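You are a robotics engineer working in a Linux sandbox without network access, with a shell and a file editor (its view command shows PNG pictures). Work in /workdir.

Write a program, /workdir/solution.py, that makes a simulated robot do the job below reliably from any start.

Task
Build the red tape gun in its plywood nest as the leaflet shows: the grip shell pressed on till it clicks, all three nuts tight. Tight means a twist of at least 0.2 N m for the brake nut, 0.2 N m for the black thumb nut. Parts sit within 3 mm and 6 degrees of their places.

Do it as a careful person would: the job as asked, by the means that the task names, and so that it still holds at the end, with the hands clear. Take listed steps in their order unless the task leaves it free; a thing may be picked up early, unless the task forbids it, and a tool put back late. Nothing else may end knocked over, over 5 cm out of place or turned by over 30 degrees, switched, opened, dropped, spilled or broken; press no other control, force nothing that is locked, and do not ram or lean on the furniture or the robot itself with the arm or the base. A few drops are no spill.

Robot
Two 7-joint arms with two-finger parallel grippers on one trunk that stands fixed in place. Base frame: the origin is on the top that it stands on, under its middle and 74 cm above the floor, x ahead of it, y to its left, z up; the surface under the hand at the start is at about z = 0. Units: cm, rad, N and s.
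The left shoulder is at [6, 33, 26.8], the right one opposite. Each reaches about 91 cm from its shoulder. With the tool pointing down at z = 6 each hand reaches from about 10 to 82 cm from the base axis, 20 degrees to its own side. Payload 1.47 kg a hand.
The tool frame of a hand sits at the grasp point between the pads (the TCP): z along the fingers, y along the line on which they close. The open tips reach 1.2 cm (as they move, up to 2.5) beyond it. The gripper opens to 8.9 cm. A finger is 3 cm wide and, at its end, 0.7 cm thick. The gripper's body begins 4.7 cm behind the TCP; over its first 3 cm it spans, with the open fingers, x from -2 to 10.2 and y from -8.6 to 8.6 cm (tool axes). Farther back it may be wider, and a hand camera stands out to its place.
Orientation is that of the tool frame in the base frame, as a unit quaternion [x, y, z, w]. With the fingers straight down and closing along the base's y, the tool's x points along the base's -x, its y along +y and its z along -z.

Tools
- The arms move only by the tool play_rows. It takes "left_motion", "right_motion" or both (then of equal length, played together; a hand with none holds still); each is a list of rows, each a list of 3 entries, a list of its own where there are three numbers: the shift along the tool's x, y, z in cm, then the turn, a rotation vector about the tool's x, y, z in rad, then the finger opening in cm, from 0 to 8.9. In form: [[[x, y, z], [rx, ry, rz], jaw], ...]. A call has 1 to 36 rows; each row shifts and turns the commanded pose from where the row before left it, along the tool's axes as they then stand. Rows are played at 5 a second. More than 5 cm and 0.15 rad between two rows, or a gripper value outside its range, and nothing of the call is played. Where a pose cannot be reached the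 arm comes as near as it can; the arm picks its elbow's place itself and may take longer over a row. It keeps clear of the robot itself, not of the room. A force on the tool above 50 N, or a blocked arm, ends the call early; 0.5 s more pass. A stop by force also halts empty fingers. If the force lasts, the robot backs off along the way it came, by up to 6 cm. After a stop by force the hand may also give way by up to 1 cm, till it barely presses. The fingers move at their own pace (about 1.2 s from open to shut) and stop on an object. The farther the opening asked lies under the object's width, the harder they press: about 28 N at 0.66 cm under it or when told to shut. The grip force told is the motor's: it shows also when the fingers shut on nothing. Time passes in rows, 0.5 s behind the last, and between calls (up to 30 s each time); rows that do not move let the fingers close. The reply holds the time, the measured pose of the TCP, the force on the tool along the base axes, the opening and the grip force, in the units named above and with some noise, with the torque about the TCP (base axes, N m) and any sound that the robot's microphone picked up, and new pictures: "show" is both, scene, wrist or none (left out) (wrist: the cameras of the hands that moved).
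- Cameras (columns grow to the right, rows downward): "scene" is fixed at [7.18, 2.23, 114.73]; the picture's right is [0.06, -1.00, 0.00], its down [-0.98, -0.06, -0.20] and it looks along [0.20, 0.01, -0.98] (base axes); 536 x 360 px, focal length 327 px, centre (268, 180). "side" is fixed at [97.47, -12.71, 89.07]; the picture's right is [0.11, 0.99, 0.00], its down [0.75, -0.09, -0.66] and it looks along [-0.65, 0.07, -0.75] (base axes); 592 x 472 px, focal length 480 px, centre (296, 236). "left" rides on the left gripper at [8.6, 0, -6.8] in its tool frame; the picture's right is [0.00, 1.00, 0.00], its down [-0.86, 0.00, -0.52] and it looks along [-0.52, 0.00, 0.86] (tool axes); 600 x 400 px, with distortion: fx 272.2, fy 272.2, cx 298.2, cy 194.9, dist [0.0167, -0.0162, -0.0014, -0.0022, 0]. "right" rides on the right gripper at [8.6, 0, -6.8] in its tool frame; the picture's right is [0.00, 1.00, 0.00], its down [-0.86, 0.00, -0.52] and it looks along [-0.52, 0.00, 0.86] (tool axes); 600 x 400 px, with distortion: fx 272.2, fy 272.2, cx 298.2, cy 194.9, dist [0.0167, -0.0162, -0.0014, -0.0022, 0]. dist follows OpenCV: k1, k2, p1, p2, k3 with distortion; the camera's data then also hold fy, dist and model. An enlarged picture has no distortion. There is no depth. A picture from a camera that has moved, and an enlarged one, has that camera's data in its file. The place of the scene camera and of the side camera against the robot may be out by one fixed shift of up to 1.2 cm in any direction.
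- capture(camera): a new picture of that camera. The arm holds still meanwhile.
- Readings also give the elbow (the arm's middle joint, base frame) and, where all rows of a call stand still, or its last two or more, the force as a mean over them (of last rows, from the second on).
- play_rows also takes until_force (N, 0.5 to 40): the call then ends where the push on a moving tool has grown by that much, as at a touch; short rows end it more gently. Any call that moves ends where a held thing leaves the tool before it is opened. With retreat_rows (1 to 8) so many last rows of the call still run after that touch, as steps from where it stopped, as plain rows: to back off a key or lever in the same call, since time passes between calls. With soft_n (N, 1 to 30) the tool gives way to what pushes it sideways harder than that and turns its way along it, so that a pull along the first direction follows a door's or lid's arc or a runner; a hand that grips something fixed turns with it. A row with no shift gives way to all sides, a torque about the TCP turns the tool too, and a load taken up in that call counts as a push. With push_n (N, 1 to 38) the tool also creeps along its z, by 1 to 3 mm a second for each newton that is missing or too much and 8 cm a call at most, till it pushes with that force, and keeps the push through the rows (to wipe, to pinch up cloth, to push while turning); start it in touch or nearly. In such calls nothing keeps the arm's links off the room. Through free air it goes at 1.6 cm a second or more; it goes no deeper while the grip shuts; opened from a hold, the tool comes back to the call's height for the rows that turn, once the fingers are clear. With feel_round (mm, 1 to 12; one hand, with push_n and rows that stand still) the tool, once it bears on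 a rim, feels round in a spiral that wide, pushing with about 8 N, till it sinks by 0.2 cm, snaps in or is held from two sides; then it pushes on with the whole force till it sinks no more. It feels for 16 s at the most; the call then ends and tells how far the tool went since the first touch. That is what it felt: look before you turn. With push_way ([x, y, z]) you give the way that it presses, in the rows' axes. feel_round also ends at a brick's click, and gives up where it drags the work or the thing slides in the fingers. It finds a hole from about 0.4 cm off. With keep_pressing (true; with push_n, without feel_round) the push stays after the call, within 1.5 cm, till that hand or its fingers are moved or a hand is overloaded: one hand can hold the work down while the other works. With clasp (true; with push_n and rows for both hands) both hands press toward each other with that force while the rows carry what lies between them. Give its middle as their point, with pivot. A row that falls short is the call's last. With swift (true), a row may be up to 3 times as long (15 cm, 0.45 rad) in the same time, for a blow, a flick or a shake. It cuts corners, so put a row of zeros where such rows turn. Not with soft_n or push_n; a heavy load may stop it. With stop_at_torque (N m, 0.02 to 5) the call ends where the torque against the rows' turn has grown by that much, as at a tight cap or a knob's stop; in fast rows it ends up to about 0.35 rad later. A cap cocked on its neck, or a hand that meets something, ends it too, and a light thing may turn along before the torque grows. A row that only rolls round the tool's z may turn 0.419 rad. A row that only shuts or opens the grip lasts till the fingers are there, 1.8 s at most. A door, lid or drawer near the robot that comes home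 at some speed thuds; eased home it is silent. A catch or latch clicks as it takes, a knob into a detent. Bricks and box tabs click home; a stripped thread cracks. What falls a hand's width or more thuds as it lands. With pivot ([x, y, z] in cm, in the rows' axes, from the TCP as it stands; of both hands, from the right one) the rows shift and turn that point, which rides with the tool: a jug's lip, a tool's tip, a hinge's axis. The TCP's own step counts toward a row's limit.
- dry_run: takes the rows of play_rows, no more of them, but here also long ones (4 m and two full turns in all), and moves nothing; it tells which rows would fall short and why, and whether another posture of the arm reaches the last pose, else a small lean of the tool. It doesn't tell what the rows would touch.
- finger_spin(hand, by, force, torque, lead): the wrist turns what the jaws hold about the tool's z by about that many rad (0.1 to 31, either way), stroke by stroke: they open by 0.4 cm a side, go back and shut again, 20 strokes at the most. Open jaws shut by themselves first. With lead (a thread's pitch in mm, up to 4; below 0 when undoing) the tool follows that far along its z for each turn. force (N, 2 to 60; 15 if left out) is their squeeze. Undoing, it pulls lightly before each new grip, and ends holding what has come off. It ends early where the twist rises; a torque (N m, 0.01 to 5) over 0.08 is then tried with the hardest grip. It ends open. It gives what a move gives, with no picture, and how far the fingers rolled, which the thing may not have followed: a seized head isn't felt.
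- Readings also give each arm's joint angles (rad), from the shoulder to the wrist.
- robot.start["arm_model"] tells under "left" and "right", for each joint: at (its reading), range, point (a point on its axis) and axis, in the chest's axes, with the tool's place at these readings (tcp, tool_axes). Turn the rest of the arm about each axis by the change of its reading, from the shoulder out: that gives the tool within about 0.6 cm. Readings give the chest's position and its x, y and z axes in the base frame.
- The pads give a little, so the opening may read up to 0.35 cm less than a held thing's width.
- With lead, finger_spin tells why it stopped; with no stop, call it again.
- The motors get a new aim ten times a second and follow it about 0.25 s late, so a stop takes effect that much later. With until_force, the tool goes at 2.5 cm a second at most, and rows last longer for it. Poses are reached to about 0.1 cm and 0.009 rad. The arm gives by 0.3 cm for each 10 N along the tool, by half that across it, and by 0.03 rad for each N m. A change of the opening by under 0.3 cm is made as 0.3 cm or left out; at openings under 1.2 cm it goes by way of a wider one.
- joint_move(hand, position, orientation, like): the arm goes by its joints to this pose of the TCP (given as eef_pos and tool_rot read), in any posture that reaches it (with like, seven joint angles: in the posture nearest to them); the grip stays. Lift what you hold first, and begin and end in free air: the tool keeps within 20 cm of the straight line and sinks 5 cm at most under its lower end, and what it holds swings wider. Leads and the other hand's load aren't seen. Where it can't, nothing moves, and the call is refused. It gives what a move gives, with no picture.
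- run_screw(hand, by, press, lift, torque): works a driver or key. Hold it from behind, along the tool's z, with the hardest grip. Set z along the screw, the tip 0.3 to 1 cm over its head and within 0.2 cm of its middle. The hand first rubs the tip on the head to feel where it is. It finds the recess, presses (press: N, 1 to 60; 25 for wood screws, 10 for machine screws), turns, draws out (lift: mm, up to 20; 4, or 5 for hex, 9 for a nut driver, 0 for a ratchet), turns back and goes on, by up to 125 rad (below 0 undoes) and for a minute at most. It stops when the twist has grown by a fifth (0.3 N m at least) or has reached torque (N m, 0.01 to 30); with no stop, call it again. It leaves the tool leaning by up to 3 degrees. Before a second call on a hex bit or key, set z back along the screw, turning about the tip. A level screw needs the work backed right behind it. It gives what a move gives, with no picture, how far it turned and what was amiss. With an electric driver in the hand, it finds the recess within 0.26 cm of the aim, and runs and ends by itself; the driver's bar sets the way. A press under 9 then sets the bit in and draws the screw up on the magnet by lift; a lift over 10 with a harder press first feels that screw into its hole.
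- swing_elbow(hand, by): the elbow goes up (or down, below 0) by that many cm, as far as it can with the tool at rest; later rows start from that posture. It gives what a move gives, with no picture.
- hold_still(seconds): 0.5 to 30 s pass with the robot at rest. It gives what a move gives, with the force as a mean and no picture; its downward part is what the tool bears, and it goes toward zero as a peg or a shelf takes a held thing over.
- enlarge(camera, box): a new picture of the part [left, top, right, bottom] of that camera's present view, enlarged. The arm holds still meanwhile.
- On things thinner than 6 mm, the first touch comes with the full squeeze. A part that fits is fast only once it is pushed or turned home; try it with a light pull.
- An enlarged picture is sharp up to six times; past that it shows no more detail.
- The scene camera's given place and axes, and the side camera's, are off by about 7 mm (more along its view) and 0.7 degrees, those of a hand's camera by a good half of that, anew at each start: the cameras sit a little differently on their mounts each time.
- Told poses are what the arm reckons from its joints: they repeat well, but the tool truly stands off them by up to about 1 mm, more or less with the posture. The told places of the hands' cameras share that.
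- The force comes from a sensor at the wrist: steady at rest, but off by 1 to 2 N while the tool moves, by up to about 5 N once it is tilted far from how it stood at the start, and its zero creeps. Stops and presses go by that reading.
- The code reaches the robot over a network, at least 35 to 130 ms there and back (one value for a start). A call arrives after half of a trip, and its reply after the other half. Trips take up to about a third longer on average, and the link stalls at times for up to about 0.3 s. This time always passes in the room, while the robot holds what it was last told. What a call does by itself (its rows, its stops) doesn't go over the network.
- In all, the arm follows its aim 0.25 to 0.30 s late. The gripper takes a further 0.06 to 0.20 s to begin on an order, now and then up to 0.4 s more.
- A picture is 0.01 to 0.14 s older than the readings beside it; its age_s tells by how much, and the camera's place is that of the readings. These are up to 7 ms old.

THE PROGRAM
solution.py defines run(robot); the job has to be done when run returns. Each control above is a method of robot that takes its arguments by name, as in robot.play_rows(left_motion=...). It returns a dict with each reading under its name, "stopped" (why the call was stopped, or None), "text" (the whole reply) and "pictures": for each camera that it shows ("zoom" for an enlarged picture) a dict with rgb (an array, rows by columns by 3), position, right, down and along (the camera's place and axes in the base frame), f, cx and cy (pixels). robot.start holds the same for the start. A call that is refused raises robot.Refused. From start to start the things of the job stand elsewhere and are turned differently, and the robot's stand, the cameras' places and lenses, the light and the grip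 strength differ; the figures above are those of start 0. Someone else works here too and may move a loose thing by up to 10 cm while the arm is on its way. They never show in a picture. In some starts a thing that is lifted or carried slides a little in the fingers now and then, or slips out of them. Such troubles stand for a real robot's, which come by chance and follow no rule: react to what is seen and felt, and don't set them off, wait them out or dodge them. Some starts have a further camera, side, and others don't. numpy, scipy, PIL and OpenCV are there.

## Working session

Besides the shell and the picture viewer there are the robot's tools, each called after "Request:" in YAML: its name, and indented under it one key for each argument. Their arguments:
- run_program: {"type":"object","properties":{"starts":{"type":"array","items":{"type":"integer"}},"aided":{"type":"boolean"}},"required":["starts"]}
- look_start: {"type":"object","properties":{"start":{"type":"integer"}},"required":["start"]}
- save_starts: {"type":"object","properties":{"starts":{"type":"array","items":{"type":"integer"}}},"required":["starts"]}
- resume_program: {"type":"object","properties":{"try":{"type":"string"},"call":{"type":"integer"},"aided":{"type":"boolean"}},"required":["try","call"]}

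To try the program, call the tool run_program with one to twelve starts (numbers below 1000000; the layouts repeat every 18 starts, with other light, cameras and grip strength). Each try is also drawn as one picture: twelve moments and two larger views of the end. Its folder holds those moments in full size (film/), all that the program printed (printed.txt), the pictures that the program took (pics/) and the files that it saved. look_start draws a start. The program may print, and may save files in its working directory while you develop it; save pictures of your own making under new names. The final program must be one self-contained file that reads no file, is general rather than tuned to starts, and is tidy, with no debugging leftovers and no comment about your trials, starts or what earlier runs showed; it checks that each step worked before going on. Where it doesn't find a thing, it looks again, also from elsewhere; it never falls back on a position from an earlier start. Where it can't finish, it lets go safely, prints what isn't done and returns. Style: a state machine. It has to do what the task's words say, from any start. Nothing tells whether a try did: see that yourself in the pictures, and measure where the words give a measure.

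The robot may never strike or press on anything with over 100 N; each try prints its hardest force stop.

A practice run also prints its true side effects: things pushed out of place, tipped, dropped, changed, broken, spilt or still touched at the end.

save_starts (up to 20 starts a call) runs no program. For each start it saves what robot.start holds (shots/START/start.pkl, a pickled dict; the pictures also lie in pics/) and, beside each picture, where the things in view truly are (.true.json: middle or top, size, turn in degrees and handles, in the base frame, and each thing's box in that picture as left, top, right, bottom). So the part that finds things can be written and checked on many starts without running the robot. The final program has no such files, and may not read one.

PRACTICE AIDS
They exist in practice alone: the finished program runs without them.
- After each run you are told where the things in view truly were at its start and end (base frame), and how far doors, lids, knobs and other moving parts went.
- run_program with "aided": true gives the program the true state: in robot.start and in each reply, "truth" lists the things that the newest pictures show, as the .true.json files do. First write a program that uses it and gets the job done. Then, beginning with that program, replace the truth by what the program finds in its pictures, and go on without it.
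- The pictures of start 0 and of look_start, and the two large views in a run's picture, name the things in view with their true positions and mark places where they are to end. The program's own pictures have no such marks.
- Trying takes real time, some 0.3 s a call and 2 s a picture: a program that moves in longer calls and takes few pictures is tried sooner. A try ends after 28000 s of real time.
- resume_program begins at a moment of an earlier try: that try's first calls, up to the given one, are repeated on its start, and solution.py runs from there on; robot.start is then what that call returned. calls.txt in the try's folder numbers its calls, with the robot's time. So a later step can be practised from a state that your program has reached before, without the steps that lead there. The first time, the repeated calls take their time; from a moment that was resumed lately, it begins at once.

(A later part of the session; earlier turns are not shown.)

```bash
cd /workdir && cat dev/src/40_arm.py dev/src/50_bench.py dev/src/55_grasp.py
```

```text
# ---------------------------------------------------------------- the arms

OPEN = 8.9
CAMERA_MOUNT = shift(8.66, 0.0, -6.77) @ turn(y=-0.5436) @ turn(z=math.pi / 2)
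ROWS_PER_CALL = 36
WIND_OFFSET = 0.25
SHOULDER_HEIGHT, WRIST_SPAN = 26.8, 24.5


class Trouble(Exception):
    """Something did not go as planned; the text says what."""


def fingertip(opening):
    """How far the tips reach beyond the TCP."""
    return float(np.interp(opening, (0.0, 2.6, 3.6, 5.0, 7.0, OPEN), (2.5, 2.52, 2.46, 2.31, 1.89, 1.23)))


@functools.lru_cache(maxsize=None)
def gripper(opening, with_camera=True):
    """The gripper at this opening, in the tool's axes."""
    tip, half, shape = fingertip(opening), opening / 2, Shape()
    finger = ((1.5, 0.0, 0.7, 4.0, 0.0), (0.9, 0.7, 1.25, 4.0, 0.85), (1.5, 0.1, 1.5, 5.2, 3.8),
              (1.1, 0.5, 4.15, 10.0, 5.2))
    for side, (wide, inner, outer, back, front) in itertools.product((-1, 1), finger):
        outline = rectangle(-wide, wide, *sorted((side * (half + inner), side * (half + outer))))
        shape.block(outline, tip - back, tip - front)
    shape.block(rectangle(-2.4, 2.4, -5.0, 5.0), -8.0, -4.4)
    if with_camera:
        shape.block(rectangle(2.0, 11.5, -2.3, 2.3), -12.0, -5.6).block(rectangle(-5.6, 4.0, -5.0, 5.0), -17.0, -7.8)
    return Kind("gripper", shape)


def pointing_down(position, toward):
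    """The tool pose with the fingers straight down and the camera on the side of the heading toward."""
    return shift(*position) @ turn(z=toward) @ turn(x=math.pi)


class Arm:
    """One arm with its gripper and its camera."""

    def __init__(self, robot, hand):
        self.robot, self.hand = robot, hand
        self.side = 1 if hand == "left" else -1
        self.shoulder = np.array([6.0, 33.0 * self.side])
        self.lens = robot.start["pictures"][hand]
        self.mount = CAMERA_MOUNT
        self.calibrated = False
        self.jaw = OPEN
        self.load, self.hold = None, None
        self.heard = ""
        self.read(robot.start)

    def read(self, reply):
        rotation = Rotation.from_quat(reply[f"{self.hand}_tool_rot"]).as_matrix()
        self.tool = self.aim = pose(rotation, reply[f"{self.hand}_eef_pos"])
        self.heard += str(reply.get("heard", ""))
        self.width = reply[f"{self.hand}_gripper_width"]
        self.force = np.array(reply[f"{self.hand}_force"])
        self.wrist_joint = reply[f"{self.hand}_joint angles"][6]
        self.elbow_height = reply[f"{self.hand}_elbow"][2]
        if self.load:
            self.load.where = self.tool @ self.hold
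        return reply

    def polar(self, tool):
        """A pose as radius and bearing from the shoulder, height, and the angle of the last joint."""
        x, y = tool[:2, 3] - self.shoulder
        bearing = math.atan2(y, x)
        wind = wrap(self.side * (heading(tool) - bearing) + WIND_OFFSET)
        return np.array([math.hypot(x, y), bearing, tool[2, 3], wind])

    def discomfort(self, tool):
        """How far (cm) a pose has the wrist nearer to the shoulder, or farther from it, than suits the arm."""
        span = np.linalg.norm(place(tool, (0.0, 0.0, -WRIST_SPAN)) - (*self.shoulder, SHOULDER_HEIGHT))
        return max(0.0, 24.0 - span, span - 64.0)

    def arc(self, target, height, inside=None):
        """Waypoints up to height, round the shoulder (by way of the radius inside) and down to target."""
        start, end = self.polar(self.tool), self.polar(target)
        start[3] = self.wrist_joint + wrap(start[3] - self.wrist_joint)
        start[2], end[2] = max(start[2], height), max(end[2], height)
        tilts = [turn(z=-heading(tool)) @ pose(tool[:3, :3]) for tool in (self.tool, target)]
        count = math.ceil(max(1.0, abs(end[1] - start[1]) / 0.3, abs(end[3] - start[3]) / 0.8, 5 * bool(inside)))
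        waypoints = []
        for share in np.linspace(0, 1, count + 1):
            radius, bearing, z, wind = start + share * (end - start)
            if inside and 0 < share < 1:
                radius = inside
            position = self.shoulder + radius * np.array([math.cos(bearing), math.sin(bearing)])
            yaw = bearing + self.side * (wind - WIND_OFFSET)
            waypoints.append(shift(*position, z) @ turn(z=yaw) @ blend(*tilts, share))
        return waypoints + [target]

    def rows(self, poses):
        return [[place(inverse(a), b[:3, 3]).tolist(), rotation_between(a, b).tolist(), self.jaw]
                for a, b in zip([self.aim] + poses, poses)]

    def reaches(self, waypoints):
        try:
            reply = self.robot.dry_run(**{f"{self.hand}_motion": self.rows(waypoints)})
        except self.robot.Refused:
            return False
        return not any("fall short" in key for key in reply)

    def play(self, poses, **options):
        """One row to each pose; gives why the call ended early, if it did.

        Rows are relative to the arm's aim, which is not told. It is kept here, and drawn toward the measured
        pose while nothing pushes the hand off it.
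        """
        rows = {f"{self.hand}_motion": self.rows(poses)}
        stopped = self.read(self.robot.play_rows(**rows, show="none", **options))["stopped"]
        if not stopped and np.linalg.norm(self.force) > 3.0:
            self.aim = poses[-1]
        elif not stopped and distance(self.tool, poses[-1]) < 0.2:
            self.aim = blend(poses[-1], self.tool, 0.3)
        return stopped

    def follow(self, waypoints, step=4.0, **options):
        """Move through the waypoints by at most step a row; gives why the move ended early, if it did."""
        poses = in_steps([self.aim] + waypoints, step, 0.14)
        poses += poses[-1:]
        for first in range(0, len(poses), ROWS_PER_CALL):
            stopped = self.play(poses[first:first + ROWS_PER_CALL], **options)
            if stopped:
                return stopped
        return None

    def move(self, waypoints, step=4.0):
        """Follow waypoints on which nothing is expected to be in the way."""
        stopped = self.follow(waypoints, step)
        if stopped:
            raise Trouble(f"the {self.hand} arm was stopped on its way: {stopped}")

    def feel_for_hole(self, width):
        """Press the held part down lightly and feel round, width (mm) wide, till it sinks."""
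        self.play([self.aim] * 2, push_n=5.0, feel_round=width, push_way=(-self.tool[2, :3]).tolist())
        self.aim = self.tool

    def rise(self, height):
        self.move([shift(z=height) @ self.tool], step=1.5)

    def raise_elbow(self):
        if self.elbow_height < 54.0:
            self.read(self.robot.swing_elbow(hand=self.hand, by=56.0 - self.elbow_height))

    def set_jaw(self, opening):
        self.jaw = float(np.clip(opening, 0.0, OPEN))
        self.play([self.aim] * 2)

    def picture(self, points):
        """An enlarged picture that takes in the points."""
        local = place(inverse(self.tool @ self.mount), points)
        pixels = [self.lens["cx"], self.lens["cy"]] + self.lens["f"] * local[:, :2] / np.maximum(local[:, 2:], 1.0)
        size = np.array(self.lens["rgb"].shape[1::-1], float)
        low, high = np.clip(pixels.min(0), 0, size), np.clip(pixels.max(0), 0, size)
        half = size / 2 * np.clip(((high - low) / size).max(), 1 / 6, 0.999)
        middle = np.clip((low + high) / 2, half, size - half)
        box = np.r_[middle - half, middle + half]
        return self.robot.enlarge(camera=self.hand, box=box.tolist())["pictures"]["zoom"]


# ---------------------------------------------------------------- the bench: known things, and moves among them

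CRUISE_HEIGHT, HIGH_HEIGHT = 18.0, 36.0
FOREARM_RADIUS = 5.5


def robot_stand():
    """The camera pole and the feet of the arms."""
    pole = Kind("pole", Shape(1.0).block(ring((0, 0), 5.3), 0.0, 6.0).block(ring((0, 0), 2.3, 8), 6.0, 60.0))
    foot = Kind("arm foot", Shape(1.0).block(ring((0, 0), 6.4), 0.0, 30.0))
    return [Thing(pole, pose()), Thing(foot, shift(6.0, 33.0)), Thing(foot, shift(6.0, -33.0))]


class Bench:
    def __init__(self, robot):
        self.arms = [Arm(robot, hand) for hand in ("left", "right")]
        self.stand = robot_stand()
        self.things = list(self.stand)
        self.working = None

    def clearance(self, mover, skip=()):
        """No more than the least gap between a thing and the others."""
        least, back = math.inf, inverse(mover.where)
        for thing in self.things:
            apart = np.linalg.norm(thing.centre - mover.centre) - thing.kind.radius - mover.kind.radius
            if thing not in skip and apart < 2.0:
                relative, own, other = back @ thing.where, mover.kind.shape, thing.kind.shape
                least = min(least, own.gap(place(relative, other.skin)).min(),
                            other.gap(place(inverse(relative), own.corners)).min())
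        return least

    def room(self, arm, tool, opening, skip=()):
        """The least gap between the things and the hand or the forearm, with the tool at this pose."""
        inward = unit(np.r_[arm.shoulder - tool[:2, 3], 0.0])
        wrist = place(tool, (0.0, 0.0, -WRIST_SPAN))
        joints = np.array([place(tool, (0.0, 0.0, -19.0))] + [wrist + span * inward for span in (0, 7, 14)])
        forearm = min((thing.kind.shape.gap(place(inverse(thing.where), joints)).min()
                       for thing in self.things if thing not in self.stand), default=math.inf)
        hand = Thing(gripper(round(opening, 1)), tool)
        return min(forearm - FOREARM_RADIUS, hand.corners[:, 2].min(), self.clearance(hand, (arm.load, *skip)))

    def is_free(self, arm, waypoints):
        for tool in in_steps(waypoints, 3.0, 0.3):
            if self.room(arm, tool, arm.jaw) < 1.0:
                return False
            if arm.load and self.clearance(Thing(arm.load.kind, tool @ arm.hold), (arm.load,)) < 0.8:
                return False
        return True

    def route(self, arm, target, then=()):
        """Waypoints to target that keep clear of everything and from where the poses then are in reach."""
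        for height, inside in ((CRUISE_HEIGHT, None), (CRUISE_HEIGHT, 30.0), (CRUISE_HEIGHT, 42.0),
                               (HIGH_HEIGHT, None)):
            waypoints = arm.arc(target, height, inside)
            if self.is_free(arm, waypoints[:-1]) and arm.reaches(waypoints + list(then)):
                return waypoints
        return None

    def travel(self, arm, target, then=()):
        """Go to target if there is a way, and from there to the poses then."""
        self.call_on(arm)
        waypoints = self.route(arm, target, then)
        if waypoints is None:
            return False
        arm.move(waypoints, step=3.0 if arm.load else 4.5)
        return True

    def park(self, arm):
        """Take an arm high up and out to its own side."""
        for radius, bearing in ((44.0, 1.2), (44.0, 0.9), (36.0, 0.6)):
            bearing *= arm.side
            position = arm.shoulder + radius * np.array([math.cos(bearing), math.sin(bearing)])
            waypoints = self.route(arm, pointing_down((*position, HIGH_HEIGHT), bearing - 1.6 * arm.side))
            if waypoints and not arm.follow(waypoints, step=4.5):
                return arm.raise_elbow()
        raise Trouble(f"the {arm.hand} arm found no way to its rest")

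    def call_on(self, arm):
        """Make room for an arm to work."""
        if self.working is not arm:
            self.park(next(other for other in self.arms if other is not arm))
            self.working = arm

    def by_nearness(self, *points):
        """The arms, the one first that has the points in easier reach."""
        def effort(arm):
            radii = [np.linalg.norm(point[:2] - arm.shoulder) for point in points]
            return max(max(radius - 45.0, 2 * (30.0 - radius)) for radius in radii) - 6.0 * (arm is self.working)
        return sorted(self.arms, key=effort)

    def view(self, arm, points):
        """A view of the points from where the arm is."""
        hand = Thing(gripper(round(arm.width, 1), with_camera=False), arm.tool)
        return View(arm.picture(points), arm.tool @ arm.mount, hand, self.things)

    def look(self, arm, points, height, toward, best_slant=0.38):
        """A view of the points from about the heading toward, with the TCP height above them, or None."""
        middle, options = points.mean(0), []
        others = [thing for thing in self.things if thing.kind.radius > 12.0 and thing.kind is not FRAME]
        for slant, aside in itertools.product((0.38, 0.52, 0.66), np.arange(-6, 6) * FULL_TURN / 12):
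            way = np.array([math.cos(toward + aside), math.sin(toward + aside), 0.0])
            offset = (height - arm.mount[2, 3]) * math.tan(slant) - arm.mount[0, 3]
            tool = pointing_down(middle + height * UP + offset * way, toward + aside)
            radius, _, _, wind = arm.polar(tool)
            hidden = 1.0 - in_sight(np.vstack([points, middle]) + 2.5 * UP, place(tool, arm.mount[:3, 3]), others).mean()
            if 14.0 < radius < 76.0 and abs(wind) < 2.9:
                stretch = max(0.0, 24.0 - radius, radius - 66.0) / 5
                options.append((abs(aside) + 3 * abs(slant - best_slant) + 3 * hidden + stretch, tool))
        options = (tool for _, tool in sorted(options, key=lambda option: option[0])
                   if self.room(arm, tool, arm.jaw) > 1.5)
        for tool in itertools.islice(options, 5):
            if self.travel(arm, tool):
                return self.view(arm, points)
        return None

    def look_with_either(self, points, height, toward, best_slant=0.38):
        for arm in self.by_nearness(points.mean(0)):
            view = self.look(arm, points, height, toward, best_slant)
            if view:
                return [view]
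        return []

    def free_spots(self, arm, area, radius, near):
        """Spots on the table with room for a thing of this radius, the handiest for the arm first."""
        xs, ys = (np.arange(low, high, 3.0) for low, high in zip(*area))
        spots = np.array([(x, y, 0.5) for x in xs for y in ys])
        gaps = np.min([thing.kind.shape.gap(place(inverse(thing.where), spots)) for thing in self.things], axis=0)
        costs = np.abs(np.linalg.norm(spots[:, :2] - arm.shoulder, axis=1) - 40.0)
        costs += 0.3 * np.linalg.norm(spots - near, axis=1) - 2.0 * np.minimum(gaps, radius + 7.0)
        return [spots[index] * [1, 1, 0] for index in np.argsort(costs) if gaps[index] > radius + 2.0]


# ---------------------------------------------------------------- where the hand takes a part, and where it lets go

SLOPES = ((0.0,), (0.3, -0.3), (0.8, -0.8), (0.6, -0.6), (1.0, -1.0))
STEEPEST = 1.02
RELEASE_PLAY = 0.7
MOST_DROP, MOST_DROP_ON_TABLE = 2.4, 0.5
STANDING_UP, LYING_DOWN = (0.0,), (math.pi / 2, -math.pi / 2)


@dataclass
class Pick:
    """A grip, tilted about the pads' line and set aside along their width; hold is the part's pose in the tool."""
    grip: Grip
    tilt: float
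    aside: float
    tool: np.ndarray
    hold: np.ndarray

    @property
    def opening(self):
        return min(OPEN, self.grip.width + self.grip.play)

    @property
    def overlap(self):
        """How long a stretch of the part lies between the pads."""
        points = place(self.hold @ self.grip.axes, np.outer(np.arange(*self.grip.bearing, 0.02), UP))
        behind_tips = fingertip(self.grip.width) - points[:, 2]
        return 0.02 * np.sum((np.abs(points[:, 0]) < 1.4) & (behind_tips > 0.0) & (behind_tips < 3.6))


@dataclass
class Landing:
    """A part's pose at rest, and how far above it the fingers have to let go."""
    where: np.ndarray
    drop: float


def grasp_of(grip, tilt=0.0, aside=0.0):
    """The tool's pose in the part's axes."""
    return grip.axes @ turn(y=tilt) @ shift(aside, 0.0, grip.depth - fingertip(grip.width))


def is_likely_in_reach(arm, tool):
    return math.pi - lean(tool) <= STEEPEST and abs(arm.polar(tool)[3]) < 2.85 and arm.discomfort(tool) < 7.0


def least_lift(bench, arm, tool, opening, margin, most, skip=()):
    """How far the hand has to stay above this pose to keep the margin there and on its way up, or None."""
    lift = 0.0
    while lift <= most:
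        short = margin - bench.room(arm, shift(z=lift) @ tool, opening, skip)
        if short <= 0.0:
            above = (bench.room(arm, shift(z=lift + rise) @ tool, opening, skip) for rise in (1.0, 2.5, 5.0, 9.0))
            return lift if all(room >= margin for room in above) else None
        lift += max(0.04, short)
    return None


def strain(bench, arm, tool, opening, skip=()):
    """What speaks against a pose of the hand: a wound-up wrist, a hard reach, and things close by."""
    tight = 0.6 - min(0.6, bench.room(arm, shift(z=0.6) @ tool, opening, skip))
    return 0.15 * abs(arm.polar(tool)[3]) ** 2 + 0.5 * arm.discomfort(tool) + 6.0 * tight


def plan_pick(bench, arm, part, where, grip, tilt, aside, margin=0.12):
    """The pick of a part at where that is as deep as the things round it allow; None if that is too shallow."""
    tool = where @ grasp_of(grip, tilt, aside)
    pick = Pick(grip, tilt, aside, tool, inverse(tool) @ where)
    if not is_likely_in_reach(arm, tool):
        return None
    most = part.corners[:, 2].max() - Thing(gripper(round(grip.width, 1)), tool).corners[:, 2].min()
    for opening, skip in ((pick.opening, ()), (grip.width, (part,))):
        lift = least_lift(bench, arm, pick.tool, opening, margin, most, skip)
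        if lift is None:
            return None
        pick.tool, most = shift(z=lift) @ pick.tool, most - lift
    pick.hold = inverse(pick.tool) @ where
    return pick if pick.overlap >= min(0.7, 0.5 * np.ptp(grip.bearing)) else None


def picks(bench, arm, part, slopes):
    """The ways in which the arm might take a part with the fingers at one of these slopes, the best first."""
    kind, options = part.kind, []
    flipped = part.where @ shift(*kind.middle) @ turn(x=math.pi) @ shift(*-kind.middle)
    poses = [where for where in (part.where, flipped) if lean(where) < 2.2] if kind.two_way else [part.where]
    for where, grip in itertools.product(poses, kind.grips):
        ups = (where @ grip.axes)[2, :3]
        if abs(ups[1]) > 0.22:
            continue
        for slope, share in itertools.product(slopes, (0.0, 0.5, -0.5, 1.0, -1.0) if grip.slack else (0.0,)):
            pick = plan_pick(bench, arm, part, where, grip, math.atan2(-ups[0], -ups[2]) + slope, share * grip.slack)
            if pick:
                cost = strain(bench, arm, pick.tool, pick.opening, (part,)) + 0.3 * grip.width + 3 * abs(ups[1])
                options.append((cost + 1.5 * abs(pick.aside) - 2.0 * min(1.5, pick.overlap), pick))
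    return [pick for _, pick in sorted(options, key=lambda option: option[0])]


def landings(bench, arm, part, grip, hold, rests, most_drop):
    """The rests in which the arm might leave a part that it holds in this way, the best first."""
    opening, options = min(OPEN, grip.width + RELEASE_PLAY), []
    for where in rests:
        tool = where @ inverse(hold)
        if is_likely_in_reach(arm, tool):
            drop = least_lift(bench, arm, tool, opening, 0.17, most_drop, (part,))
            if drop is not None:
                cost = drop + strain(bench, arm, shift(z=drop) @ tool, opening, (part,))
                options.append((cost, Landing(where, drop)))
    return [landing for _, landing in sorted(options, key=lambda option: option[0])]


def turned_alike(kind, where):
    """The poses that look like this one."""
    period = kind.period if kind.period > 1.0 else FULL_TURN / 24
    return [where @ turn(z=angle) for angle in np.arange(0.0, FULL_TURN - 0.01, period)]


def table_rest(kind, grip, hold, tilts):
    """A pose at the origin, with one of the tilts, in which a part held in this way can be left; or None."""
    for tilt in tilts:
        for rest in turned_alike(kind, kind.resting(tilt)):
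            tool = rest @ inverse(hold)
            lowest = Thing(gripper(round(grip.width, 1)), tool).corners[:, 2].min()
            is_level = tilt == 0.0 or abs(tool[2, 1]) < 0.13
            if math.pi - lean(tool) <= STEEPEST and is_level and lowest > 0.2 - MOST_DROP_ON_TABLE:
                return rest
    return None
```

```bash
cd /workdir && cat dev/src/30_view.py dev/src/35_fit.py dev/src/37_search.py dev/src/60_finder.py
```

```text
# ---------------------------------------------------------------- pictures and edge fitting

REDNESS = np.array([1.0, -1.5, 0.5])
DIRECTIONS = 8


def in_sight(points, eye, things):
    """Which points are not behind one of the things, as seen from eye."""
    seen = np.ones(len(points), bool)
    rays = unit(points - eye)
    for thing in things:
        near = seen & (np.linalg.norm(np.cross(rays, thing.centre - eye), axis=1) < thing.kind.radius)
        if near.any():
            back = inverse(thing.where)
            seen[near] = ~thing.kind.shape.hides(place(back, points[near]), place(back, eye))
    return seen


class View:
    """An undistorted picture, the pose of its camera, and the hand and things that may stand in its way."""

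    def __init__(self, picture, camera, hand, things):
        self.camera, self.hand, self.things = camera, hand, things
        self.focal = picture["f"]
        self.centre = np.array([picture["cx"], picture["cy"]]) - 0.5
        self.rgb = cv2.GaussianBlur(picture["rgb"].astype(np.float32), (0, 0), 0.9)
        sharp = self.rgb - 0.6 * cv2.GaussianBlur(self.rgb, (0, 0), 2.5)
        self.slopes = (cv2.Sobel(sharp, -1, 1, 0, scale=0.125), cv2.Sobel(sharp, -1, 0, 1, scale=0.125))
        self.noise = max(0.2, float(np.median(np.linalg.norm(self.slopes[0][::3, ::3], axis=2))))
        self.responses = {}

    def tints(self):
        """Per pixel: the hue, the saturation and the brightness against the grey table."""
        logs = np.log(self.rgb + 8.0)
        chroma = np.stack([logs[..., 0] - logs[..., 2], 2 * logs[..., 1] - logs[..., 0] - logs[..., 2]], -1)
        chroma *= np.float32([1.0, 0.577])
        grey = np.linalg.norm(chroma, axis=2) < 0.25
        if grey.any():
            chroma -= np.median(chroma[grey], axis=0)
        light = logs.mean(2)
        hue = (np.arctan2(chroma[..., 1], chroma[..., 0]) + 1.5) % FULL_TURN - 1.5
        return hue, np.linalg.norm(chroma, axis=2), light - np.median(light)

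    def edge_field(self):
        """Per pixel: an edge's strength (0 to 1), and that times the cosine and sine of twice its direction."""
        uu, uv, vv = ((a * b).sum(2) for a, b in itertools.combinations_with_replacement(self.slopes, 2))
        return np.array([uu + vv, uu - vv, 2 * uv]) / (uu + vv + (3 * self.noise) ** 2)

    def unexplained(self, floor):
        """Per pixel: 0 where a known thing shows, else 1; of things no higher than floor, only the rims count."""
        mask = np.ones(self.rgb.shape[:2], np.float32)
        for thing in (self.hand, *self.things):
            for hull in thing.kind.shape.hulls:
                points = place(thing.where, hull)
                outline = cv2.convexHull(np.clip(self.project(points), -5000, 5000).astype(np.int32))
                cv2.polylines(mask, [outline], True, 0.0, 7)
                if points[:, 2].max() > floor:
                    cv2.fillConvexPoly(mask, outline, 0.0)
        return mask

    def edge_response(self, pixels, normals, tolerance):
        """How much more than round about there is an edge of these normals within tolerance (px) of the pixels."""
        size = max(1, round(tolerance))
        if size not in self.responses:
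            _, cosine, sine = self.edge_field
            disc = cv2.getStructuringElement(cv2.MORPH_ELLIPSE, (2 * size - 1, 2 * size - 1))
            layers = []
            for angle in np.arange(DIRECTIONS) * FULL_TURN / DIRECTIONS:
                layer = cv2.dilate(np.maximum(0, cosine * math.cos(angle) + sine * math.sin(angle)) ** 2, disc)
                layer -= cv2.blur(layer, (6 * size + 9, 6 * size + 9))
                layers.append(np.pad(np.round(100 * layer).astype(np.int8), 1))
            self.responses[size] = np.array(layers)
        layers = self.responses[size]
        direction = np.round(np.arctan2(normals[:, 1], normals[:, 0]) * DIRECTIONS / math.pi).astype(int) % DIRECTIONS
        index = np.clip(pixels + 1.5, 0, np.array(layers.shape[:0:-1]) - 1).astype(int)
        return layers[direction, index[..., 1], index[..., 0]] * np.float32(0.01)

    def project(self, points):
        local = place(inverse(self.camera), points)
        return self.centre + self.focal * local[..., :2] / np.maximum(local[..., 2:], 0.5)

    def pixels_per_cm(self, point):
        return self.focal / max(1.0, float(place(inverse(self.camera), point)[2]))

    def contains(self, pixels, border=3):
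        height, width = self.rgb.shape[:2]
        return ((pixels >= border) & (pixels < [width - border, height - border])).all(-1)

    def sees(self, points, skip=None):
        """Which points are in the picture and not behind anything other than the shape skip."""
        seen = self.contains(self.project(points))
        blockers = [thing for thing in (self.hand, *self.things) if thing.kind.shape is not skip]
        seen[seen] = in_sight(points[seen], self.camera[:3, 3], blockers)
        return seen

    def visible_edges(self, shape, where, blocked=True):
        """The shape's edge points that show (own frame), their pixels, picture normals and red marks."""
        eye = place(inverse(where), self.camera[:3, 3])
        points, tangents, red = shape.edges(eye)
        keep = ~shape.hides(points, eye)
        if blocked:
            keep &= self.sees(place(where, points), skip=shape)
        points, tangents = points[keep], tangents[keep]
        pixels = self.project(place(where, points))
        along = unit(self.project(place(where, points + 0.01 * tangents)) - pixels)
        return points, pixels, along[:, ::-1] * [1, -1], red[keep]

    def sample(self, image, pixels):
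        pixels = pixels.astype(np.float32)
        return cv2.remap(image, pixels[..., 0], pixels[..., 1], cv2.INTER_LINEAR,
                         borderMode=cv2.BORDER_REPLICATE)

    def edges_across(self, pixels, normals, red, reach, count=4):
        """The strongest picture edges along each normal: their offsets (px) and strengths (0 to 1)."""
        steps = np.arange(-math.ceil(reach) - 1, math.ceil(reach) + 2)
        line = pixels[:, None] + steps[:, None] * normals[:, None]
        aside = 1.5 * (normals[:, ::-1] * [1, -1])[:, None]
        du, dv = (sum(self.sample(slope, line + k * aside) for k in (-1, 0, 1)) / 3 for slope in self.slopes)
        nu, nv = normals[:, 0, None, None], normals[:, 1, None, None]
        rise = du * nu + dv * nv
        across = np.linalg.norm(rise, axis=2)
        level = across - np.linalg.norm(du * nv - dv * nu, axis=2)
        across[red] = level[red] = rise[red] @ REDNESS
        before, here, after = across[:, :-2], across[:, 1:-1], across[:, 2:]
        level = np.where((here >= before) & (here > after), level[:, 1:-1], 0.0)
        level = np.where(level > np.maximum(self.noise, 0.12 * level.max(1, keepdims=True)), level, 0.0)
        offsets = steps[1:-1] + 0.5 * (before - after) / np.minimum(before - 2 * here + after, -1e-6)
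        best = np.argsort(-level, axis=1)[:, :count]
        level = np.take_along_axis(level, best, 1)
        offsets = np.where(level > 0, np.take_along_axis(offsets, best, 1), 1e3)
        return offsets, level ** 2 / (level ** 2 + (3 * self.noise) ** 2)


class Match:
    """A shape's edges paired with the picture edges near them in one view."""

    def __init__(self, view, shape, where, reach):
        self.view = view
        self.points, self.pixels, self.normals, red = view.visible_edges(shape, where)
        self.scale = view.pixels_per_cm(place(where, shape.corners.mean(0)))
        if len(self.points):
            self.offsets, self.strengths = view.edges_across(self.pixels, self.normals, red,
                                                             max(3.0, reach * self.scale))

    def moved(self, where):
        """How far (px) each edge point has gone along its normal with the shape at where."""
        return ((self.view.project(place(where, self.points)) - self.pixels) * self.normals).sum(1)

    def errors(self, moved, blur):
        """The offset of the likeliest picture edge of each point, and how far it is trusted."""
        misses = self.offsets - moved[:, None]
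        trust = self.strengths / (1 + (misses / max(1.0, blur * self.scale)) ** 2) ** 2
        best = trust.argmax(1)[:, None]
        return np.take_along_axis(misses, best, 1)[:, 0], np.take_along_axis(trust, best, 1)[:, 0]


def adjust(views, shape, locate, spread, blurs, first=0.0):
    """Fit parameters (expected to be zero within spread) to a shape's edges in the views.

    locate(values, index) sets the camera of view index, if that is unknown too, and gives the shape's pose.
    The blurs (cm) tell from round to round how far off an edge may be. The second result is the share of
    the shape's edges that the pictures bear out.
    """
    spread = np.asarray(spread, float)
    values, nudges = first + np.zeros(len(spread)), 1e-5 * np.eye(len(spread))
    trusts = []
    for blur in blurs:
        matches = [Match(view, shape, locate(values, index), 3 * blur) for index, view in enumerate(views)]
        seen = [(index, match) for index, match in enumerate(matches) if len(match.points)]
        slopes = {index: np.array([match.moved(locate(values + nudge, index)) for nudge in nudges]).T / 1e-5
                  for index, match in seen}
        step = np.zeros(len(spread))
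        for _ in range(4):
            normal, pull, trusts = np.diag(spread ** -2), -values / spread ** 2, []
            for index, match in seen:
                moved = slopes[index] @ step
                miss, trust = match.errors(moved, blur)
                weight = trust / max(1.5, blur * match.scale) ** 2
                normal += slopes[index].T @ (weight[:, None] * slopes[index])
                pull += slopes[index].T @ (weight * (miss + moved))
                trusts.extend(trust)
            step = np.linalg.solve(normal, pull)
        values += step
    return values, float(np.sum(trusts)) / (len(trusts) + 15)


def fit(kind, where, views, spread, blurs=(0.2, 0.1, 0.05, 0.03), axes=None):
    """A thing's pose fitted to the views, and its score. It may shift along and turn about the given axes."""
    pivot = pose(None if axes is None else axes[:3, :3], place(where, kind.middle))
    within = inverse(pivot) @ where
    values, score = adjust(views, kind.shape, lambda values, _: pivot @ twist(values) @ within, spread, blurs)
    return pivot @ twist(values) @ within, score


# ---------------------------------------------------------------- searching the views for a kind of thing

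SEED_CELL = 0.4
STANDING = (0.3, 0.3, 0.03, 0.003, 0.003, 0.1)
LOOSE = (0.4, 0.4, 0.4, 0.15, 0.15, 0.15)


def seeds_for(kind, views, area, count):
    """The spots of the area (its two corners) where the views best show an unknown thing of the kind's colour.

    A thing has edges in several directions, unlike a shadow's border or the rim of the table.
    """
    xs, ys = (np.arange(low, high, SEED_CELL) for low, high in zip(*area))
    grid = np.stack(np.broadcast_arrays(xs[:, None], ys[None, :], kind.perch + kind.middle[2] + 0.3), -1)
    total, weight = np.zeros(grid.shape[:2]), np.full(grid.shape[:2], 0.3)
    spread = max(0.6, 0.45 * kind.radius) / SEED_CELL
    for view in views:
        pixels = view.project(grid)
        inside = view.contains(pixels)
        if inside.any():
            free = view.unexplained(0.0 if kind is BOARD else NEST_TOP)
            layers = np.dstack([np.ones_like(free), kind.colour.likeness(view), *view.edge_field]) * free[..., None]
            layers = view.sample(cv2.blur(layers, (5, 5)), pixels) * inside[..., None]
            seen, colour, edges, cosine, sine = cv2.GaussianBlur(layers, (0, 0), spread).transpose(2, 0, 1)
            total += np.sqrt(colour * np.maximum(0.0, edges - np.hypot(cosine, sine) - 0.03 * seen))
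            weight += seen
    level, seeds = total / weight, []
    while len(seeds) < count and level.max() > 0.02:
        seeds.append(grid.reshape(-1, 3)[level.argmax()] * [1, 1, 0])
        level[np.linalg.norm((grid - seeds[-1])[..., :2], axis=2) < max(2.2, kind.radius)] = 0.0
    return seeds


def best_pose(kind, rest, views, seed, reach, cell, yaws=None):
    """The best of the poses on a grid round seed, as (score, pose); rest is the pose at the origin."""
    steps = np.arange(-reach, reach + cell / 2, cell)
    offsets = np.array([(x, y, 0.0) for x in steps for y in steps])
    if yaws is None:
        period = kind.period if lean(rest) < 0.01 else FULL_TURN
        yaws = np.linspace(0, period, max(1, math.ceil(period * kind.radius / (1.5 * cell))), endpoint=False)
    best = (-1.0, None)
    for yaw in yaws:
        where = shift(*seed) @ turn(z=yaw) @ rest
        total, weight = np.zeros(len(offsets)), 30
        for view in views:
            points, _, normals, _ = view.visible_edges(kind.shape, where)
            pick = np.linspace(0, len(points) - 1, min(len(points), 90)).astype(int)
            if len(pick) > 10:
                tolerance = 0.7 * cell * view.pixels_per_cm(seed)
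                pixels = view.project(place(where, points[pick]) + offsets[:, None])
                total += view.edge_response(pixels, normals[pick], tolerance).sum(1)
                weight += len(pick)
        if total.max() / weight > best[0]:
            best = (total.max() / weight, shift(*offsets[total.argmax()]) @ where)
    return best


def colour_share(kind, where, views):
    """How much of a thing's outline is filled with its kind's colour."""
    points = place(where, kind.shape.inside)
    shares = [view.sample(kind.colour.likeness(view), view.project(points[view.sees(points, kind.shape)])[None])
              for view in views if view.sees(points, kind.shape).any()]
    return float(np.mean(np.hstack(shares))) if shares else 0.0


def find_at(kind, views, seed, rests):
    """The best fit of a kind near seed in one of the rests, as (score, pose)."""
    near = [view for view in views if view.contains(view.project(seed + UP), 10)]
    cell = 0.05 * kind.radius + 0.11
    trials = [best_pose(kind, rest, near, seed, 1.0 + 0.6 * kind.radius, cell) for rest in rests]
    best = (0.0, None)
    for score, where in sorted(trials, key=lambda trial: -trial[0])[:3]:
        if score > 0.1:
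            spread = STANDING if lean(where) < 0.01 else LOOSE
            where, score = fit(kind, where, near, spread, (cell, 0.6 * cell, 0.09, 0.07))
            low, high = kind.colour.share
            if score > best[0] and low <= colour_share(kind, where, near) <= high:
                best = (score, where)
    return best


def calibrate(views, frame, mount):
    """The camera's true mount and the frame's pose that fit views from several sides, and the fit's score."""
    targets = []
    for view in views:
        _, where = best_pose(FRAME, turn(z=heading(frame)), [view], frame[:3, 3], 2.5, 0.3, (-0.03, 0.0, 0.03))
        where, _ = fit(FRAME, frame if where is None else where, [view], [1, 1, 1, 0.02, 0.02, 0.03],
                       (0.4, 0.25, 0.15, 0.08))
        targets.append(view.project(place(where, FRAME.shape.corners)))
    spread = np.array([1.0, 1.0, 0.03, 0.002, 0.002, 0.05, 0.6, 0.6, 0.6, 0.012, 0.012, 0.012])

    def locate(values, index):
        views[index].camera = views[index].hand.where @ mount @ twist(values[6:])
        return frame @ twist(values[:6])

    def misses(values):
        corners = [place(locate(values, index), FRAME.shape.corners) for index in range(len(views))]
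        pixels = [view.project(points) - target for view, points, target in zip(views, corners, targets)]
        return np.r_[np.ravel(pixels) / 10, values / spread]

    first = least_squares(misses, np.zeros(12), loss="soft_l1", x_scale=spread).x
    values, score = adjust(views, FRAME.shape, locate, spread, (0.15, 0.08, 0.05, 0.03), first)
    return mount @ twist(values[6:]), frame @ twist(values[:6]), score


# ---------------------------------------------------------------- finding things on the bench

IN_POCKET = (0.1, 0.1, 0.02, 0.002, 0.002, 0.008)
SURE, LIKELY, CONFIRMED = 0.55, 0.22, 0.45
SEARCH_ORDER = (PLATE, ROLL, HUB, WIPER, PAD, BRAKE_NUT, WASHER, THUMB_NUT, THUMB_NUT, SHELL, SLEEVE, SLEEVE,
                ROLLER, GUIDE, SPRING)


def patch(centre, half_x, half_y):
    return at_height(rectangle(-half_x, half_x, -half_y, half_y) + centre[:2], 0.0)


class Finder:
    def __init__(self, bench):
        self.bench = bench
        self.frame = self.nest = self.board = None
        self.loose, self.rounds = [], 0

    @property
    def area(self):
        """Two corners of the part of the table that belongs to this job."""
        middle = self.frame.centre[1]
        return (-6.0, middle - SIDEWAYS), (70.0, middle + SIDEWAYS)

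    def add(self, kind, where):
        self.bench.things.append(Thing(kind, where))
        return self.bench.things[-1]

    def find_frame(self, attempt):
        for middle, toward in ((10.0, math.pi), (-25.0, math.pi), (45.0, math.pi), (10.0, 0.0)):
            views = self.bench.look_with_either(patch(np.array([32.0, middle]), 18.0, 42.0), 42.0,
                                                toward + 0.6 * attempt)
            trials = []
            for seed in seeds_for(FRAME, views, ((0.0, -80.0), (70.0, 80.0)), 5):
                _, where = best_pose(FRAME, shift(-5.5, -1.5), views, seed, 4.0, 0.5)
                trials.append(fit(FRAME, where, views, (1, 1, 0.02, 0.002, 0.002, 0.05), (0.5, 0.3, 0.2, 0.12)))
            where, score = max(trials, key=lambda trial: trial[1], default=(None, 0.0))
            if score > 0.38:
                self.frame, self.nest = self.add(FRAME, where), self.add(NEST, where)
                self.add(NEXT_BENCH, shift(*self.frame.centre[:2]))
                return
        raise Trouble("the red frame was not found")

    def follow_frame(self, views):
        """Keep up with the frame as it slides in its pocket."""
        last = self.frame.where
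        where, score = fit(FRAME, shift(*last[:2, 3]) @ turn(z=heading(last)), views, IN_POCKET, (0.12, 0.07, 0.04))
        if score > 0.2:
            self.frame.where = where

    def calibrate(self, arm, attempt):
        """Learn from the frame how the camera really sits on the hand."""
        stations = ((math.pi, 24.0, 0.38), (math.pi / 2, 26.0, 0.66), (0.0, 17.0, 0.38), (-math.pi / 2, 26.0, 0.66),
                    (math.pi, 13.0, 0.52))
        looks = (self.bench.look(arm, self.frame.corners, height, toward + 0.6 * attempt, slant)
                 for toward, height, slant in stations)
        views = list(filter(None, looks))
        if len(views) < 3:
            raise Trouble(f"the {arm.hand} camera got too few views of the frame")
        mount, where, score = calibrate(views, self.frame.where, arm.mount)
        if score < 0.4:
            raise Trouble(f"the {arm.hand} camera's views of the frame do not agree")
        arm.mount, arm.calibrated = mount, True
        self.frame.where = self.nest.where = shift(*where[:2, 3]) @ turn(z=heading(where))

    def survey(self):
        """Views of the whole area, each spot from two sides; every further round takes other sides."""
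        cells = []
        for across, (ahead, toward) in itertools.product((-32.0, 0.0, 32.0), ((8, 0.0), (32, math.pi), (56, math.pi))):
            centre = np.array([ahead, self.frame.centre[1] + across])
            outward = math.copysign(1.0, across + 1.0)
            second = {8: -outward, 32: 0.0, 56: 2.0 * outward}[ahead]
            arm = self.bench.by_nearness(np.maximum(centre, (20.0, -math.inf)))[0]
            cells += [(arm is not self.bench.working, arm, centre, side + 1.3 * self.rounds) for side in (toward, second)]
        self.rounds += 1
        views = []
        for _, first, centre, toward in sorted(cells, key=lambda cell: cell[0]):
            arms = sorted(self.bench.arms, key=lambda arm: arm is not first)
            tries = (self.bench.look(arm, patch(centre, 13.0, 17.0), 32.0, toward) for arm in arms)
            views += itertools.islice(filter(None, tries), 1)
        return views

    def find_fixtures(self, views):
        """The leaflet and the peg board, which the arms have to keep clear of."""
        trials, rest = [], LEAFLET.resting(math.pi / 2)
        for across in (-12.0, 0.0, 12.0):
            seed = place(self.frame.where, (30.0, 6.8 + across, 0.0))
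            yaws = heading(self.frame.where) + np.arange(-0.3, 0.31, 0.04)
            _, where = best_pose(LEAFLET, rest, views, seed, 8.0, 0.7, yaws)
            trials.append(fit(LEAFLET, where, views, (1, 1, 0.05, 0.01, 0.01, 0.05), (0.8, 0.5, 0.3, 0.2, 0.1)))
        leaflet, leaflet_score = max(trials, key=lambda trial: trial[1])
        if leaflet_score < 0.4:
            raise Trouble("the leaflet was not found")
        leaflet = self.add(LEAFLET, leaflet)
        trials = []
        for seed in seeds_for(BOARD, views, self.area, 4):
            near = [view for view in views if view.contains(view.project(seed), -50)]
            _, where = best_pose(BOARD, BOARD.resting(), near, seed, 5.0, 0.7)
            trials += [fit(BOARD, where @ turn(z=angle), near, STANDING, (0.6, 0.4, 0.2, 0.1, 0.07))
                       for angle in (0.0, math.pi)]
        board, board_score = max(trials, key=lambda trial: trial[1], default=(None, 0.0))
        if board_score < 0.4:
            self.bench.things.remove(leaflet)
            raise Trouble("the peg board was not found")
        self.board = self.add(BOARD, board)

    def rests_at(self, kind, seed, tilts):
        """The ways in which a kind can rest near seed: on the table, on a board or on what it is supplied on."""
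        floors = {0.0, kind.perch}
        for thing, top in ((self.board, BOARD_TOP), (self.nest, NEST_TOP)):
            gap = thing.kind.shape.gap(place(inverse(thing.where), [seed + 0.5 * UP]))[0]
            if gap < 2.0:
                floors.add(top)
        return [kind.resting(tilt, floor) for floor in sorted(floors) for tilt in tilts]

    def is_vacant(self, kind, where):
        """Whether a thing's middle would be outside all known things."""
        middle = place(where, [kind.middle])
        return all(thing.kind.shape.gap(place(inverse(thing.where), middle))[0] > 0 for thing in self.bench.things)

    def match(self, kind, views, seed, tilts):
        score, where = find_at(kind, views, seed, self.rests_at(kind, seed, tilts))
        return (score, where) if score > LIKELY and self.is_vacant(kind, where) else (0.0, None)

    def confirm(self, kind, where):
        """A candidate's score and pose after a close look from two sides."""
        middle, views = place(where, kind.middle), []
        points = middle + np.vstack([np.eye(3), -np.eye(3)]) * (kind.radius + 1.5)
        for toward in (math.pi, 0.9):
            views += self.bench.look_with_either(points, 15.0, toward, 0.52)
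        trials = [(self.match(kind, views, middle * [1, 1, 0], (tilt,)), tilt) for tilt in (0.0, *kind.tilts)]
        return max(trials, key=lambda trial: trial[0][0] * (0.9 if trial[1] else 1.0))[0]

    def search(self, kind, views, area):
        """The pose of one more part of a kind, or None; what is doubtful in the views gets a close look."""
        pedestals = itertools.product((-8.3, 8.3), (-5.9, 5.9)) if kind in (PAD, WASHER) else ()
        seeds = [place(self.board.where, (x, y, 0.0)) for x, y in pedestals]
        seeds += seeds_for(kind, views, area, 10)
        for tilts, count in (((0.0,), len(seeds)), (kind.tilts, 4 if kind.tilts else 0)):
            doubtful = []
            for seed in seeds[:count]:
                score, where = self.match(kind, views, seed, tilts)
                if score > SURE and lean(where) < 0.05:
                    return where
                doubtful += [(score, where)] * (where is not None)
            for _, where in sorted(doubtful, key=lambda trial: -trial[0])[:3]:
                score, where = self.confirm(kind, where)
                if score > CONFIRMED:
                    return where
        return None

    def missing(self):
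        """The kinds of the parts that have not been found yet."""
        known = [thing.kind for thing in self.bench.things]
        return [kind for index, kind in enumerate(SEARCH_ORDER) if SEARCH_ORDER[:index].count(kind) >= known.count(kind)]

    def add_part(self, kind, where):
        self.loose.append(self.add(kind, where))
        if kind is PLATE and where[2, 3] > 0.5:
            self.add(PLATE_REST, shift(z=-PLATE.perch) @ where)
        return self.loose[-1]

    def take_stock(self):
        """Survey the area for the fixtures and for all parts that are still missing."""
        views = self.survey()
        if not self.board:
            self.find_fixtures(views)
        for kind in self.missing():
            where = self.search(kind, views, self.area)
            if where is not None:
                self.add_part(kind, where)

    def find_again(self, part):
        """Find a part that is not where it was: round about there, or else anywhere; false if it does not show."""
        self.bench.things.remove(part)
        try:
            views = []
            for toward in (math.pi, 1.0, -1.0):
                views += self.bench.look_with_either(patch(part.centre, 14.0, 14.0), 26.0, toward)
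            where = self.search(part.kind, views, (part.centre[:2] - 15.0, part.centre[:2] + 15.0))
            if where is None:
                where = self.search(part.kind, self.survey(), self.area)
        finally:
            self.bench.things.append(part)
        if where is not None:
            part.where = where
        return where is not None
```

```bash
cd /workdir && cat dev/build.py dev/logger.py dev/mains/dev.py; free -m; tail -3 /tmp/mem.log
```

```text
"""build.py -> final; build.py dev [resume=PATH.pkl] [stop=EXPR] [patch=CODE] [recover=0]"""
import sys,glob,os,base64
src=''.join(open(f).read() for f in sorted(glob.glob('/workdir/dev/src/*.py')))
if len(sys.argv)>1:
    o=dict(a.split('=',1) for a in sys.argv[2:])
    res=base64.b64encode(open(glob.glob(o['resume'])[0],'rb').read()).decode() if 'resume' in o else ''
    src+=f"\nRESUME={res!r}\nRECOVER={o.get('recover','1')}\nSTOP=lambda job,name: {o.get('stop','False')}\ndef PATCH(job): {o.get('patch','pass')}\n"
    if 'extra' in o: src+=open(o['extra']).read()
    src+=open('/workdir/dev/logger.py').read()+'\n'+open(f'/workdir/dev/mains/{sys.argv[1]}.py').read()
compile(src,'solution.py','exec')
open('/workdir/solution.py','w').write(src); print(len(src.splitlines()),'lines')

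import pickle as _pk
class Logged:
    """dev only: records every call and reply"""
    def __init__(s,robot):
        s._r=robot; s.start=robot.start; s.Refused=robot.Refused; s._f=open('log.pkl','wb'); s._n=0; s.t=0
        s._dump('start',{},robot.start)
    def _dump(s,name,k,r):
        q={a:b for a,b in r.items() if a!='pictures'}
        q['pictures']={c:{a:b for a,b in p.items() if a!='rgb'} for c,p in r.get('pictures',{}).items()}
        q['n']=s._n; s.t=r.get('t',s.t)
        _pk.dump((name,k,q),s._f); s._f.flush()
    def __getattr__(s,name):
        fn=getattr(s._r,name)
        def call(**k):
            try: r=fn(**k)
            except s.Refused as e:
                s._dump(name,k,{'refused':str(e)}); print('   refused',name,str(e)[:200]); raise
            s._n+=1; s._dump(name,k,r)
            for key in r:
                if 'sound' in key or 'heard' in key: print('   SOUND',key,r[key])
            return r
        return call

import pickle, time, io, base64, os, traceback
np.set_printoptions(suppress=True,linewidth=200,precision=3)
G=globals()
class P(pickle.Pickler):
    def persistent_id(s,o):
        if isinstance(o,Logged): return ('robot',)
        if isinstance(o,type) and G.get(o.__name__) is o and o.__module__==Job.__module__: return ('g',o.__name__)
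        if isinstance(o,Kind):
            for k,v in G.items():
                if v is o: return ('g',k)
        if isinstance(o,np.ndarray) and o.ndim==3 and o.dtype==np.uint8: return ('z',o.shape)
class U(pickle.Unpickler):
    def persistent_load(s,p): return s.robot if p[0]=='robot' else G[p[1]] if p[0]=='g' else np.zeros(p[1],np.uint8)
NOW={'state':'','n':0,'view':0}
_vi=View.__init__
def _v(self,picture,*a):
    _vi(self,picture,*a); self.raw=picture; self.no=NOW['view']; NOW['view']+=1
    with open('views.pkl','ab') as f:
        pickle.dump(dict(no=self.no,state=NOW['n'],f=picture['f'],cx=picture['cx'],cy=picture['cy'],camera=self.camera,tool=self.hand.where,
                     width=NOW.get('width',8.9)),f)
View.__init__=_v
_bv=Bench.view
def bv(s,arm,pts): NOW['width']=arm.width; return _bv(s,arm,pts)
Bench.view=bv
_fit=fit
def fit(kind,where,views,spread,blurs=(0.2,0.1,0.05,0.03),axes=None):
    w,sc=_fit(kind,where,views,spread,blurs,axes)
    if spread is ON_PIN: NOW.setdefault('pin',[]).append((sc,w,views))
    elif NOW['state'] not in QUIET:
        R=np.eye(3) if axes is None else axes[:3,:3]
        d=R.T@(place(w,kind.middle)-place(where,kind.middle)); r=R.T@where[:3,:3]@rotation_between(where,w)
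        print(f'   fit {kind.name} v{views[0].no} s={sc:.2f} d={d.round(2)} r={r.round(3)}')
        overlay(kind,w,views[0])
    return w,sc
def overlay(kind,w,v):
        im=np.clip(255*(v.raw['rgb']/255.)**0.7,0,255).astype(np.uint8)[:,:,::-1].copy() if not hasattr(v,'im') else v.im
        for u,vv in v.visible_edges(kind.shape,w)[1]: cv2.circle(im,(int(round(u*16)),int(round(vv*16))),10,(0,255,0) if kind is not FRAME else (255,255,0),-1,cv2.LINE_AA,4)
        cv2.putText(im,f"v{v.no} {NOW['state']}",(3,14),0,.5,(0,255,255),1); v.im=im; cv2.imwrite(f'fit_{v.no:03d}.jpg',im)
_sp=Job.sight_placed
def sp(j):
    NOW['pin']=[]; r=_sp(j); P=NOW.pop('pin'); w=j.part.where
    if P and P[-1][2]:
        overlay(j.part.kind,w,P[-1][2][0]); overlay(j.part.kind,w,P[-1][2][-1])
        print(f"   fit {j.part.kind.name} v{P[-1][2][0].no} s={max([p[0] for p in P if p[1] is w]+[0]):.2f} d={(w-j.seat)[:3,3].round(2)} r=[{lean(w):.3f}] all:",' '.join(f'{p[0]:.2f}@{p[1][2,3]-j.seat[2,3]:.1f}' for p in sorted(P,key=lambda p:-p[0])[:6]))
    return r
Job.sight_placed=sp
_ap=Job.approach
def approach(j):
    r=_ap(j)
    if r==j.locate: p=j.pick; print(f'   pick {j.arm.hand} w={p.grip.width:.2f} tilt={p.tilt:.2f} aside={p.aside:.2f} overlap={p.overlap:.2f} tcp={p.tool[:3,3].round(1)} -> {j.after_grasp.__name__}')
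    return r
Job.approach=approach
_fh=Arm.feel_for_hole
def fh(s,w):
    a=s.tool[:3,3].copy(); _fh(s,w); print('   FEEL moved',(s.tool[:3,3]-a).round(2),'in tool axes',((s.tool[:3,3]-a)@s.tool[:3,:3]).round(2),s._stop)
Arm.feel_for_hole=fh
_rd=Arm.read
def rd(s,reply):
    s._stop=(reply.get('stopped') or '')[:110]; _rd(s,reply)
    if 'fingers rolled' in reply: print('   spin',reply['fingers rolled'],s.tool[:3,3].round(2),s._stop)
    elif NOW['state']=='snap' and s.force[2]>4: print('   press',s.tool[2,3],s.force)
    return reply
Arm.read=rd
QUIET=('find_frame','calibrate','take_stock','seek')
_follow=Arm.follow
def follow(s,wp,step=4.0,**o):
    r=_follow(s,wp,step,**o)
    if NOW['state'] in ('engage','lower','set_down','nudge') or r:
        print(f'   mv {s.hand[0]} to z={wp[-1][2,3]:.2f} err={(s.tool[:3,3]-wp[-1][:3,3]).round(2)} rot={(wp[-1][:3,:3]@rotation_between(wp[-1],s.tool)).round(3)} F={s.force} w={s.width} {"TOUCH" if r and "as much as was asked" in r else r or ""}')
    return r
Arm.follow=follow
_search=Finder.search
def search(s,kind,*a):
    t=time.process_time(); p=_search(s,kind,*a); print('   search',kind.name,None if p is None else (place(p,kind.middle).round(1),round(lean(p),2)),round(time.process_time()-t)); return p
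Finder.search=search
_conf=Finder.confirm
def conf(s,kind,w):
    r=_conf(s,kind,w); print('   confirm',kind.name,w[:3,3].round(1),round(r[0],2)); return r
Finder.confirm=conf
_cal=calibrate
def calibrate(views,frame,mount):
    m,w,sc=_cal(views,frame,mount); print('   calib',len(views),(inverse(CAMERA_MOUNT)@m)[:3,3].round(2),rotation_between(CAMERA_MOUNT,m).round(3),w[:3,3].round(2),round(heading(w),4),round(sc,2)); return m,w,sc
def run(robot):
    import sys
    out=sys.stdout; sys.stdout=open('out.txt','w')
    try: run2(robot)
    except Exception: traceback.print_exc(file=sys.stdout); print('CRASH')
    sys.stdout.close(); sys.stdout=out
    print(''.join([l[:160].rstrip()+'\n' for l in open('out.txt') if l.startswith(('TROUBLE','CRASH','The tape','Not done','In doubt'))][-8:]),'last:',NOW['state'],NOW['n'])
def run2(robot):
    robot=Logged(robot)
    if RESUME:
        u=U(io.BytesIO(base64.b64decode(RESUME))); u.robot=robot; job,name,robot._n=u.load(); state=getattr(job,name)
        r=robot.hold_still(seconds=0.5)
        PATCH(job)
        for a in job.bench.arms: a.read(r)
    else:
        job=Job(robot); state=job.start
    while state:
        name=state.__name__; NOW['state']=name; NOW['n']=robot._n
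        with open(f'st_{robot._n:04d}_{name}.pkl','wb') as f: P(f).dump((job,name,robot._n))
        print(f'[{robot._n} t={robot.t} cpu={time.process_time():.0f}] {name} {job.step.kind.name if job.done<len(STEPS) else ""}',flush=True)
        if STOP(job,name): break
        try: state=state()
        except (Trouble,robot.Refused) as e:
            print('TROUBLE',job.step.kind.name if job.done<len(STEPS) else '',name,str(e)[:110])
            if not RECOVER: break
            state=job.after_trouble(state,e)
               total        used        free      shared  buff/cache   available
Mem:            3984         341        3582          13         283        3643
Swap:              0           0           0
03:57:30 Mem: 3984 300 3745 13 124 3684 13336 python3.13 13276 process_api 4188 sh 3928 ps 3396 bash 3364 tr
03:58:30 Mem: 3984 294 3758 13 111 3690 13336 python3.13 13276 process_api 4188 sh 3920 ps 3372 bash 2108 sed
03:59:30 Mem: 3984 339 3584 13 283 3644 13336 python3.13 13280 process_api 4188 sh 3928 ps 3436 tr 3372 bash
```

```bash
cd /workdir && python dev/build.py dev
```

```text
2060 lines
```

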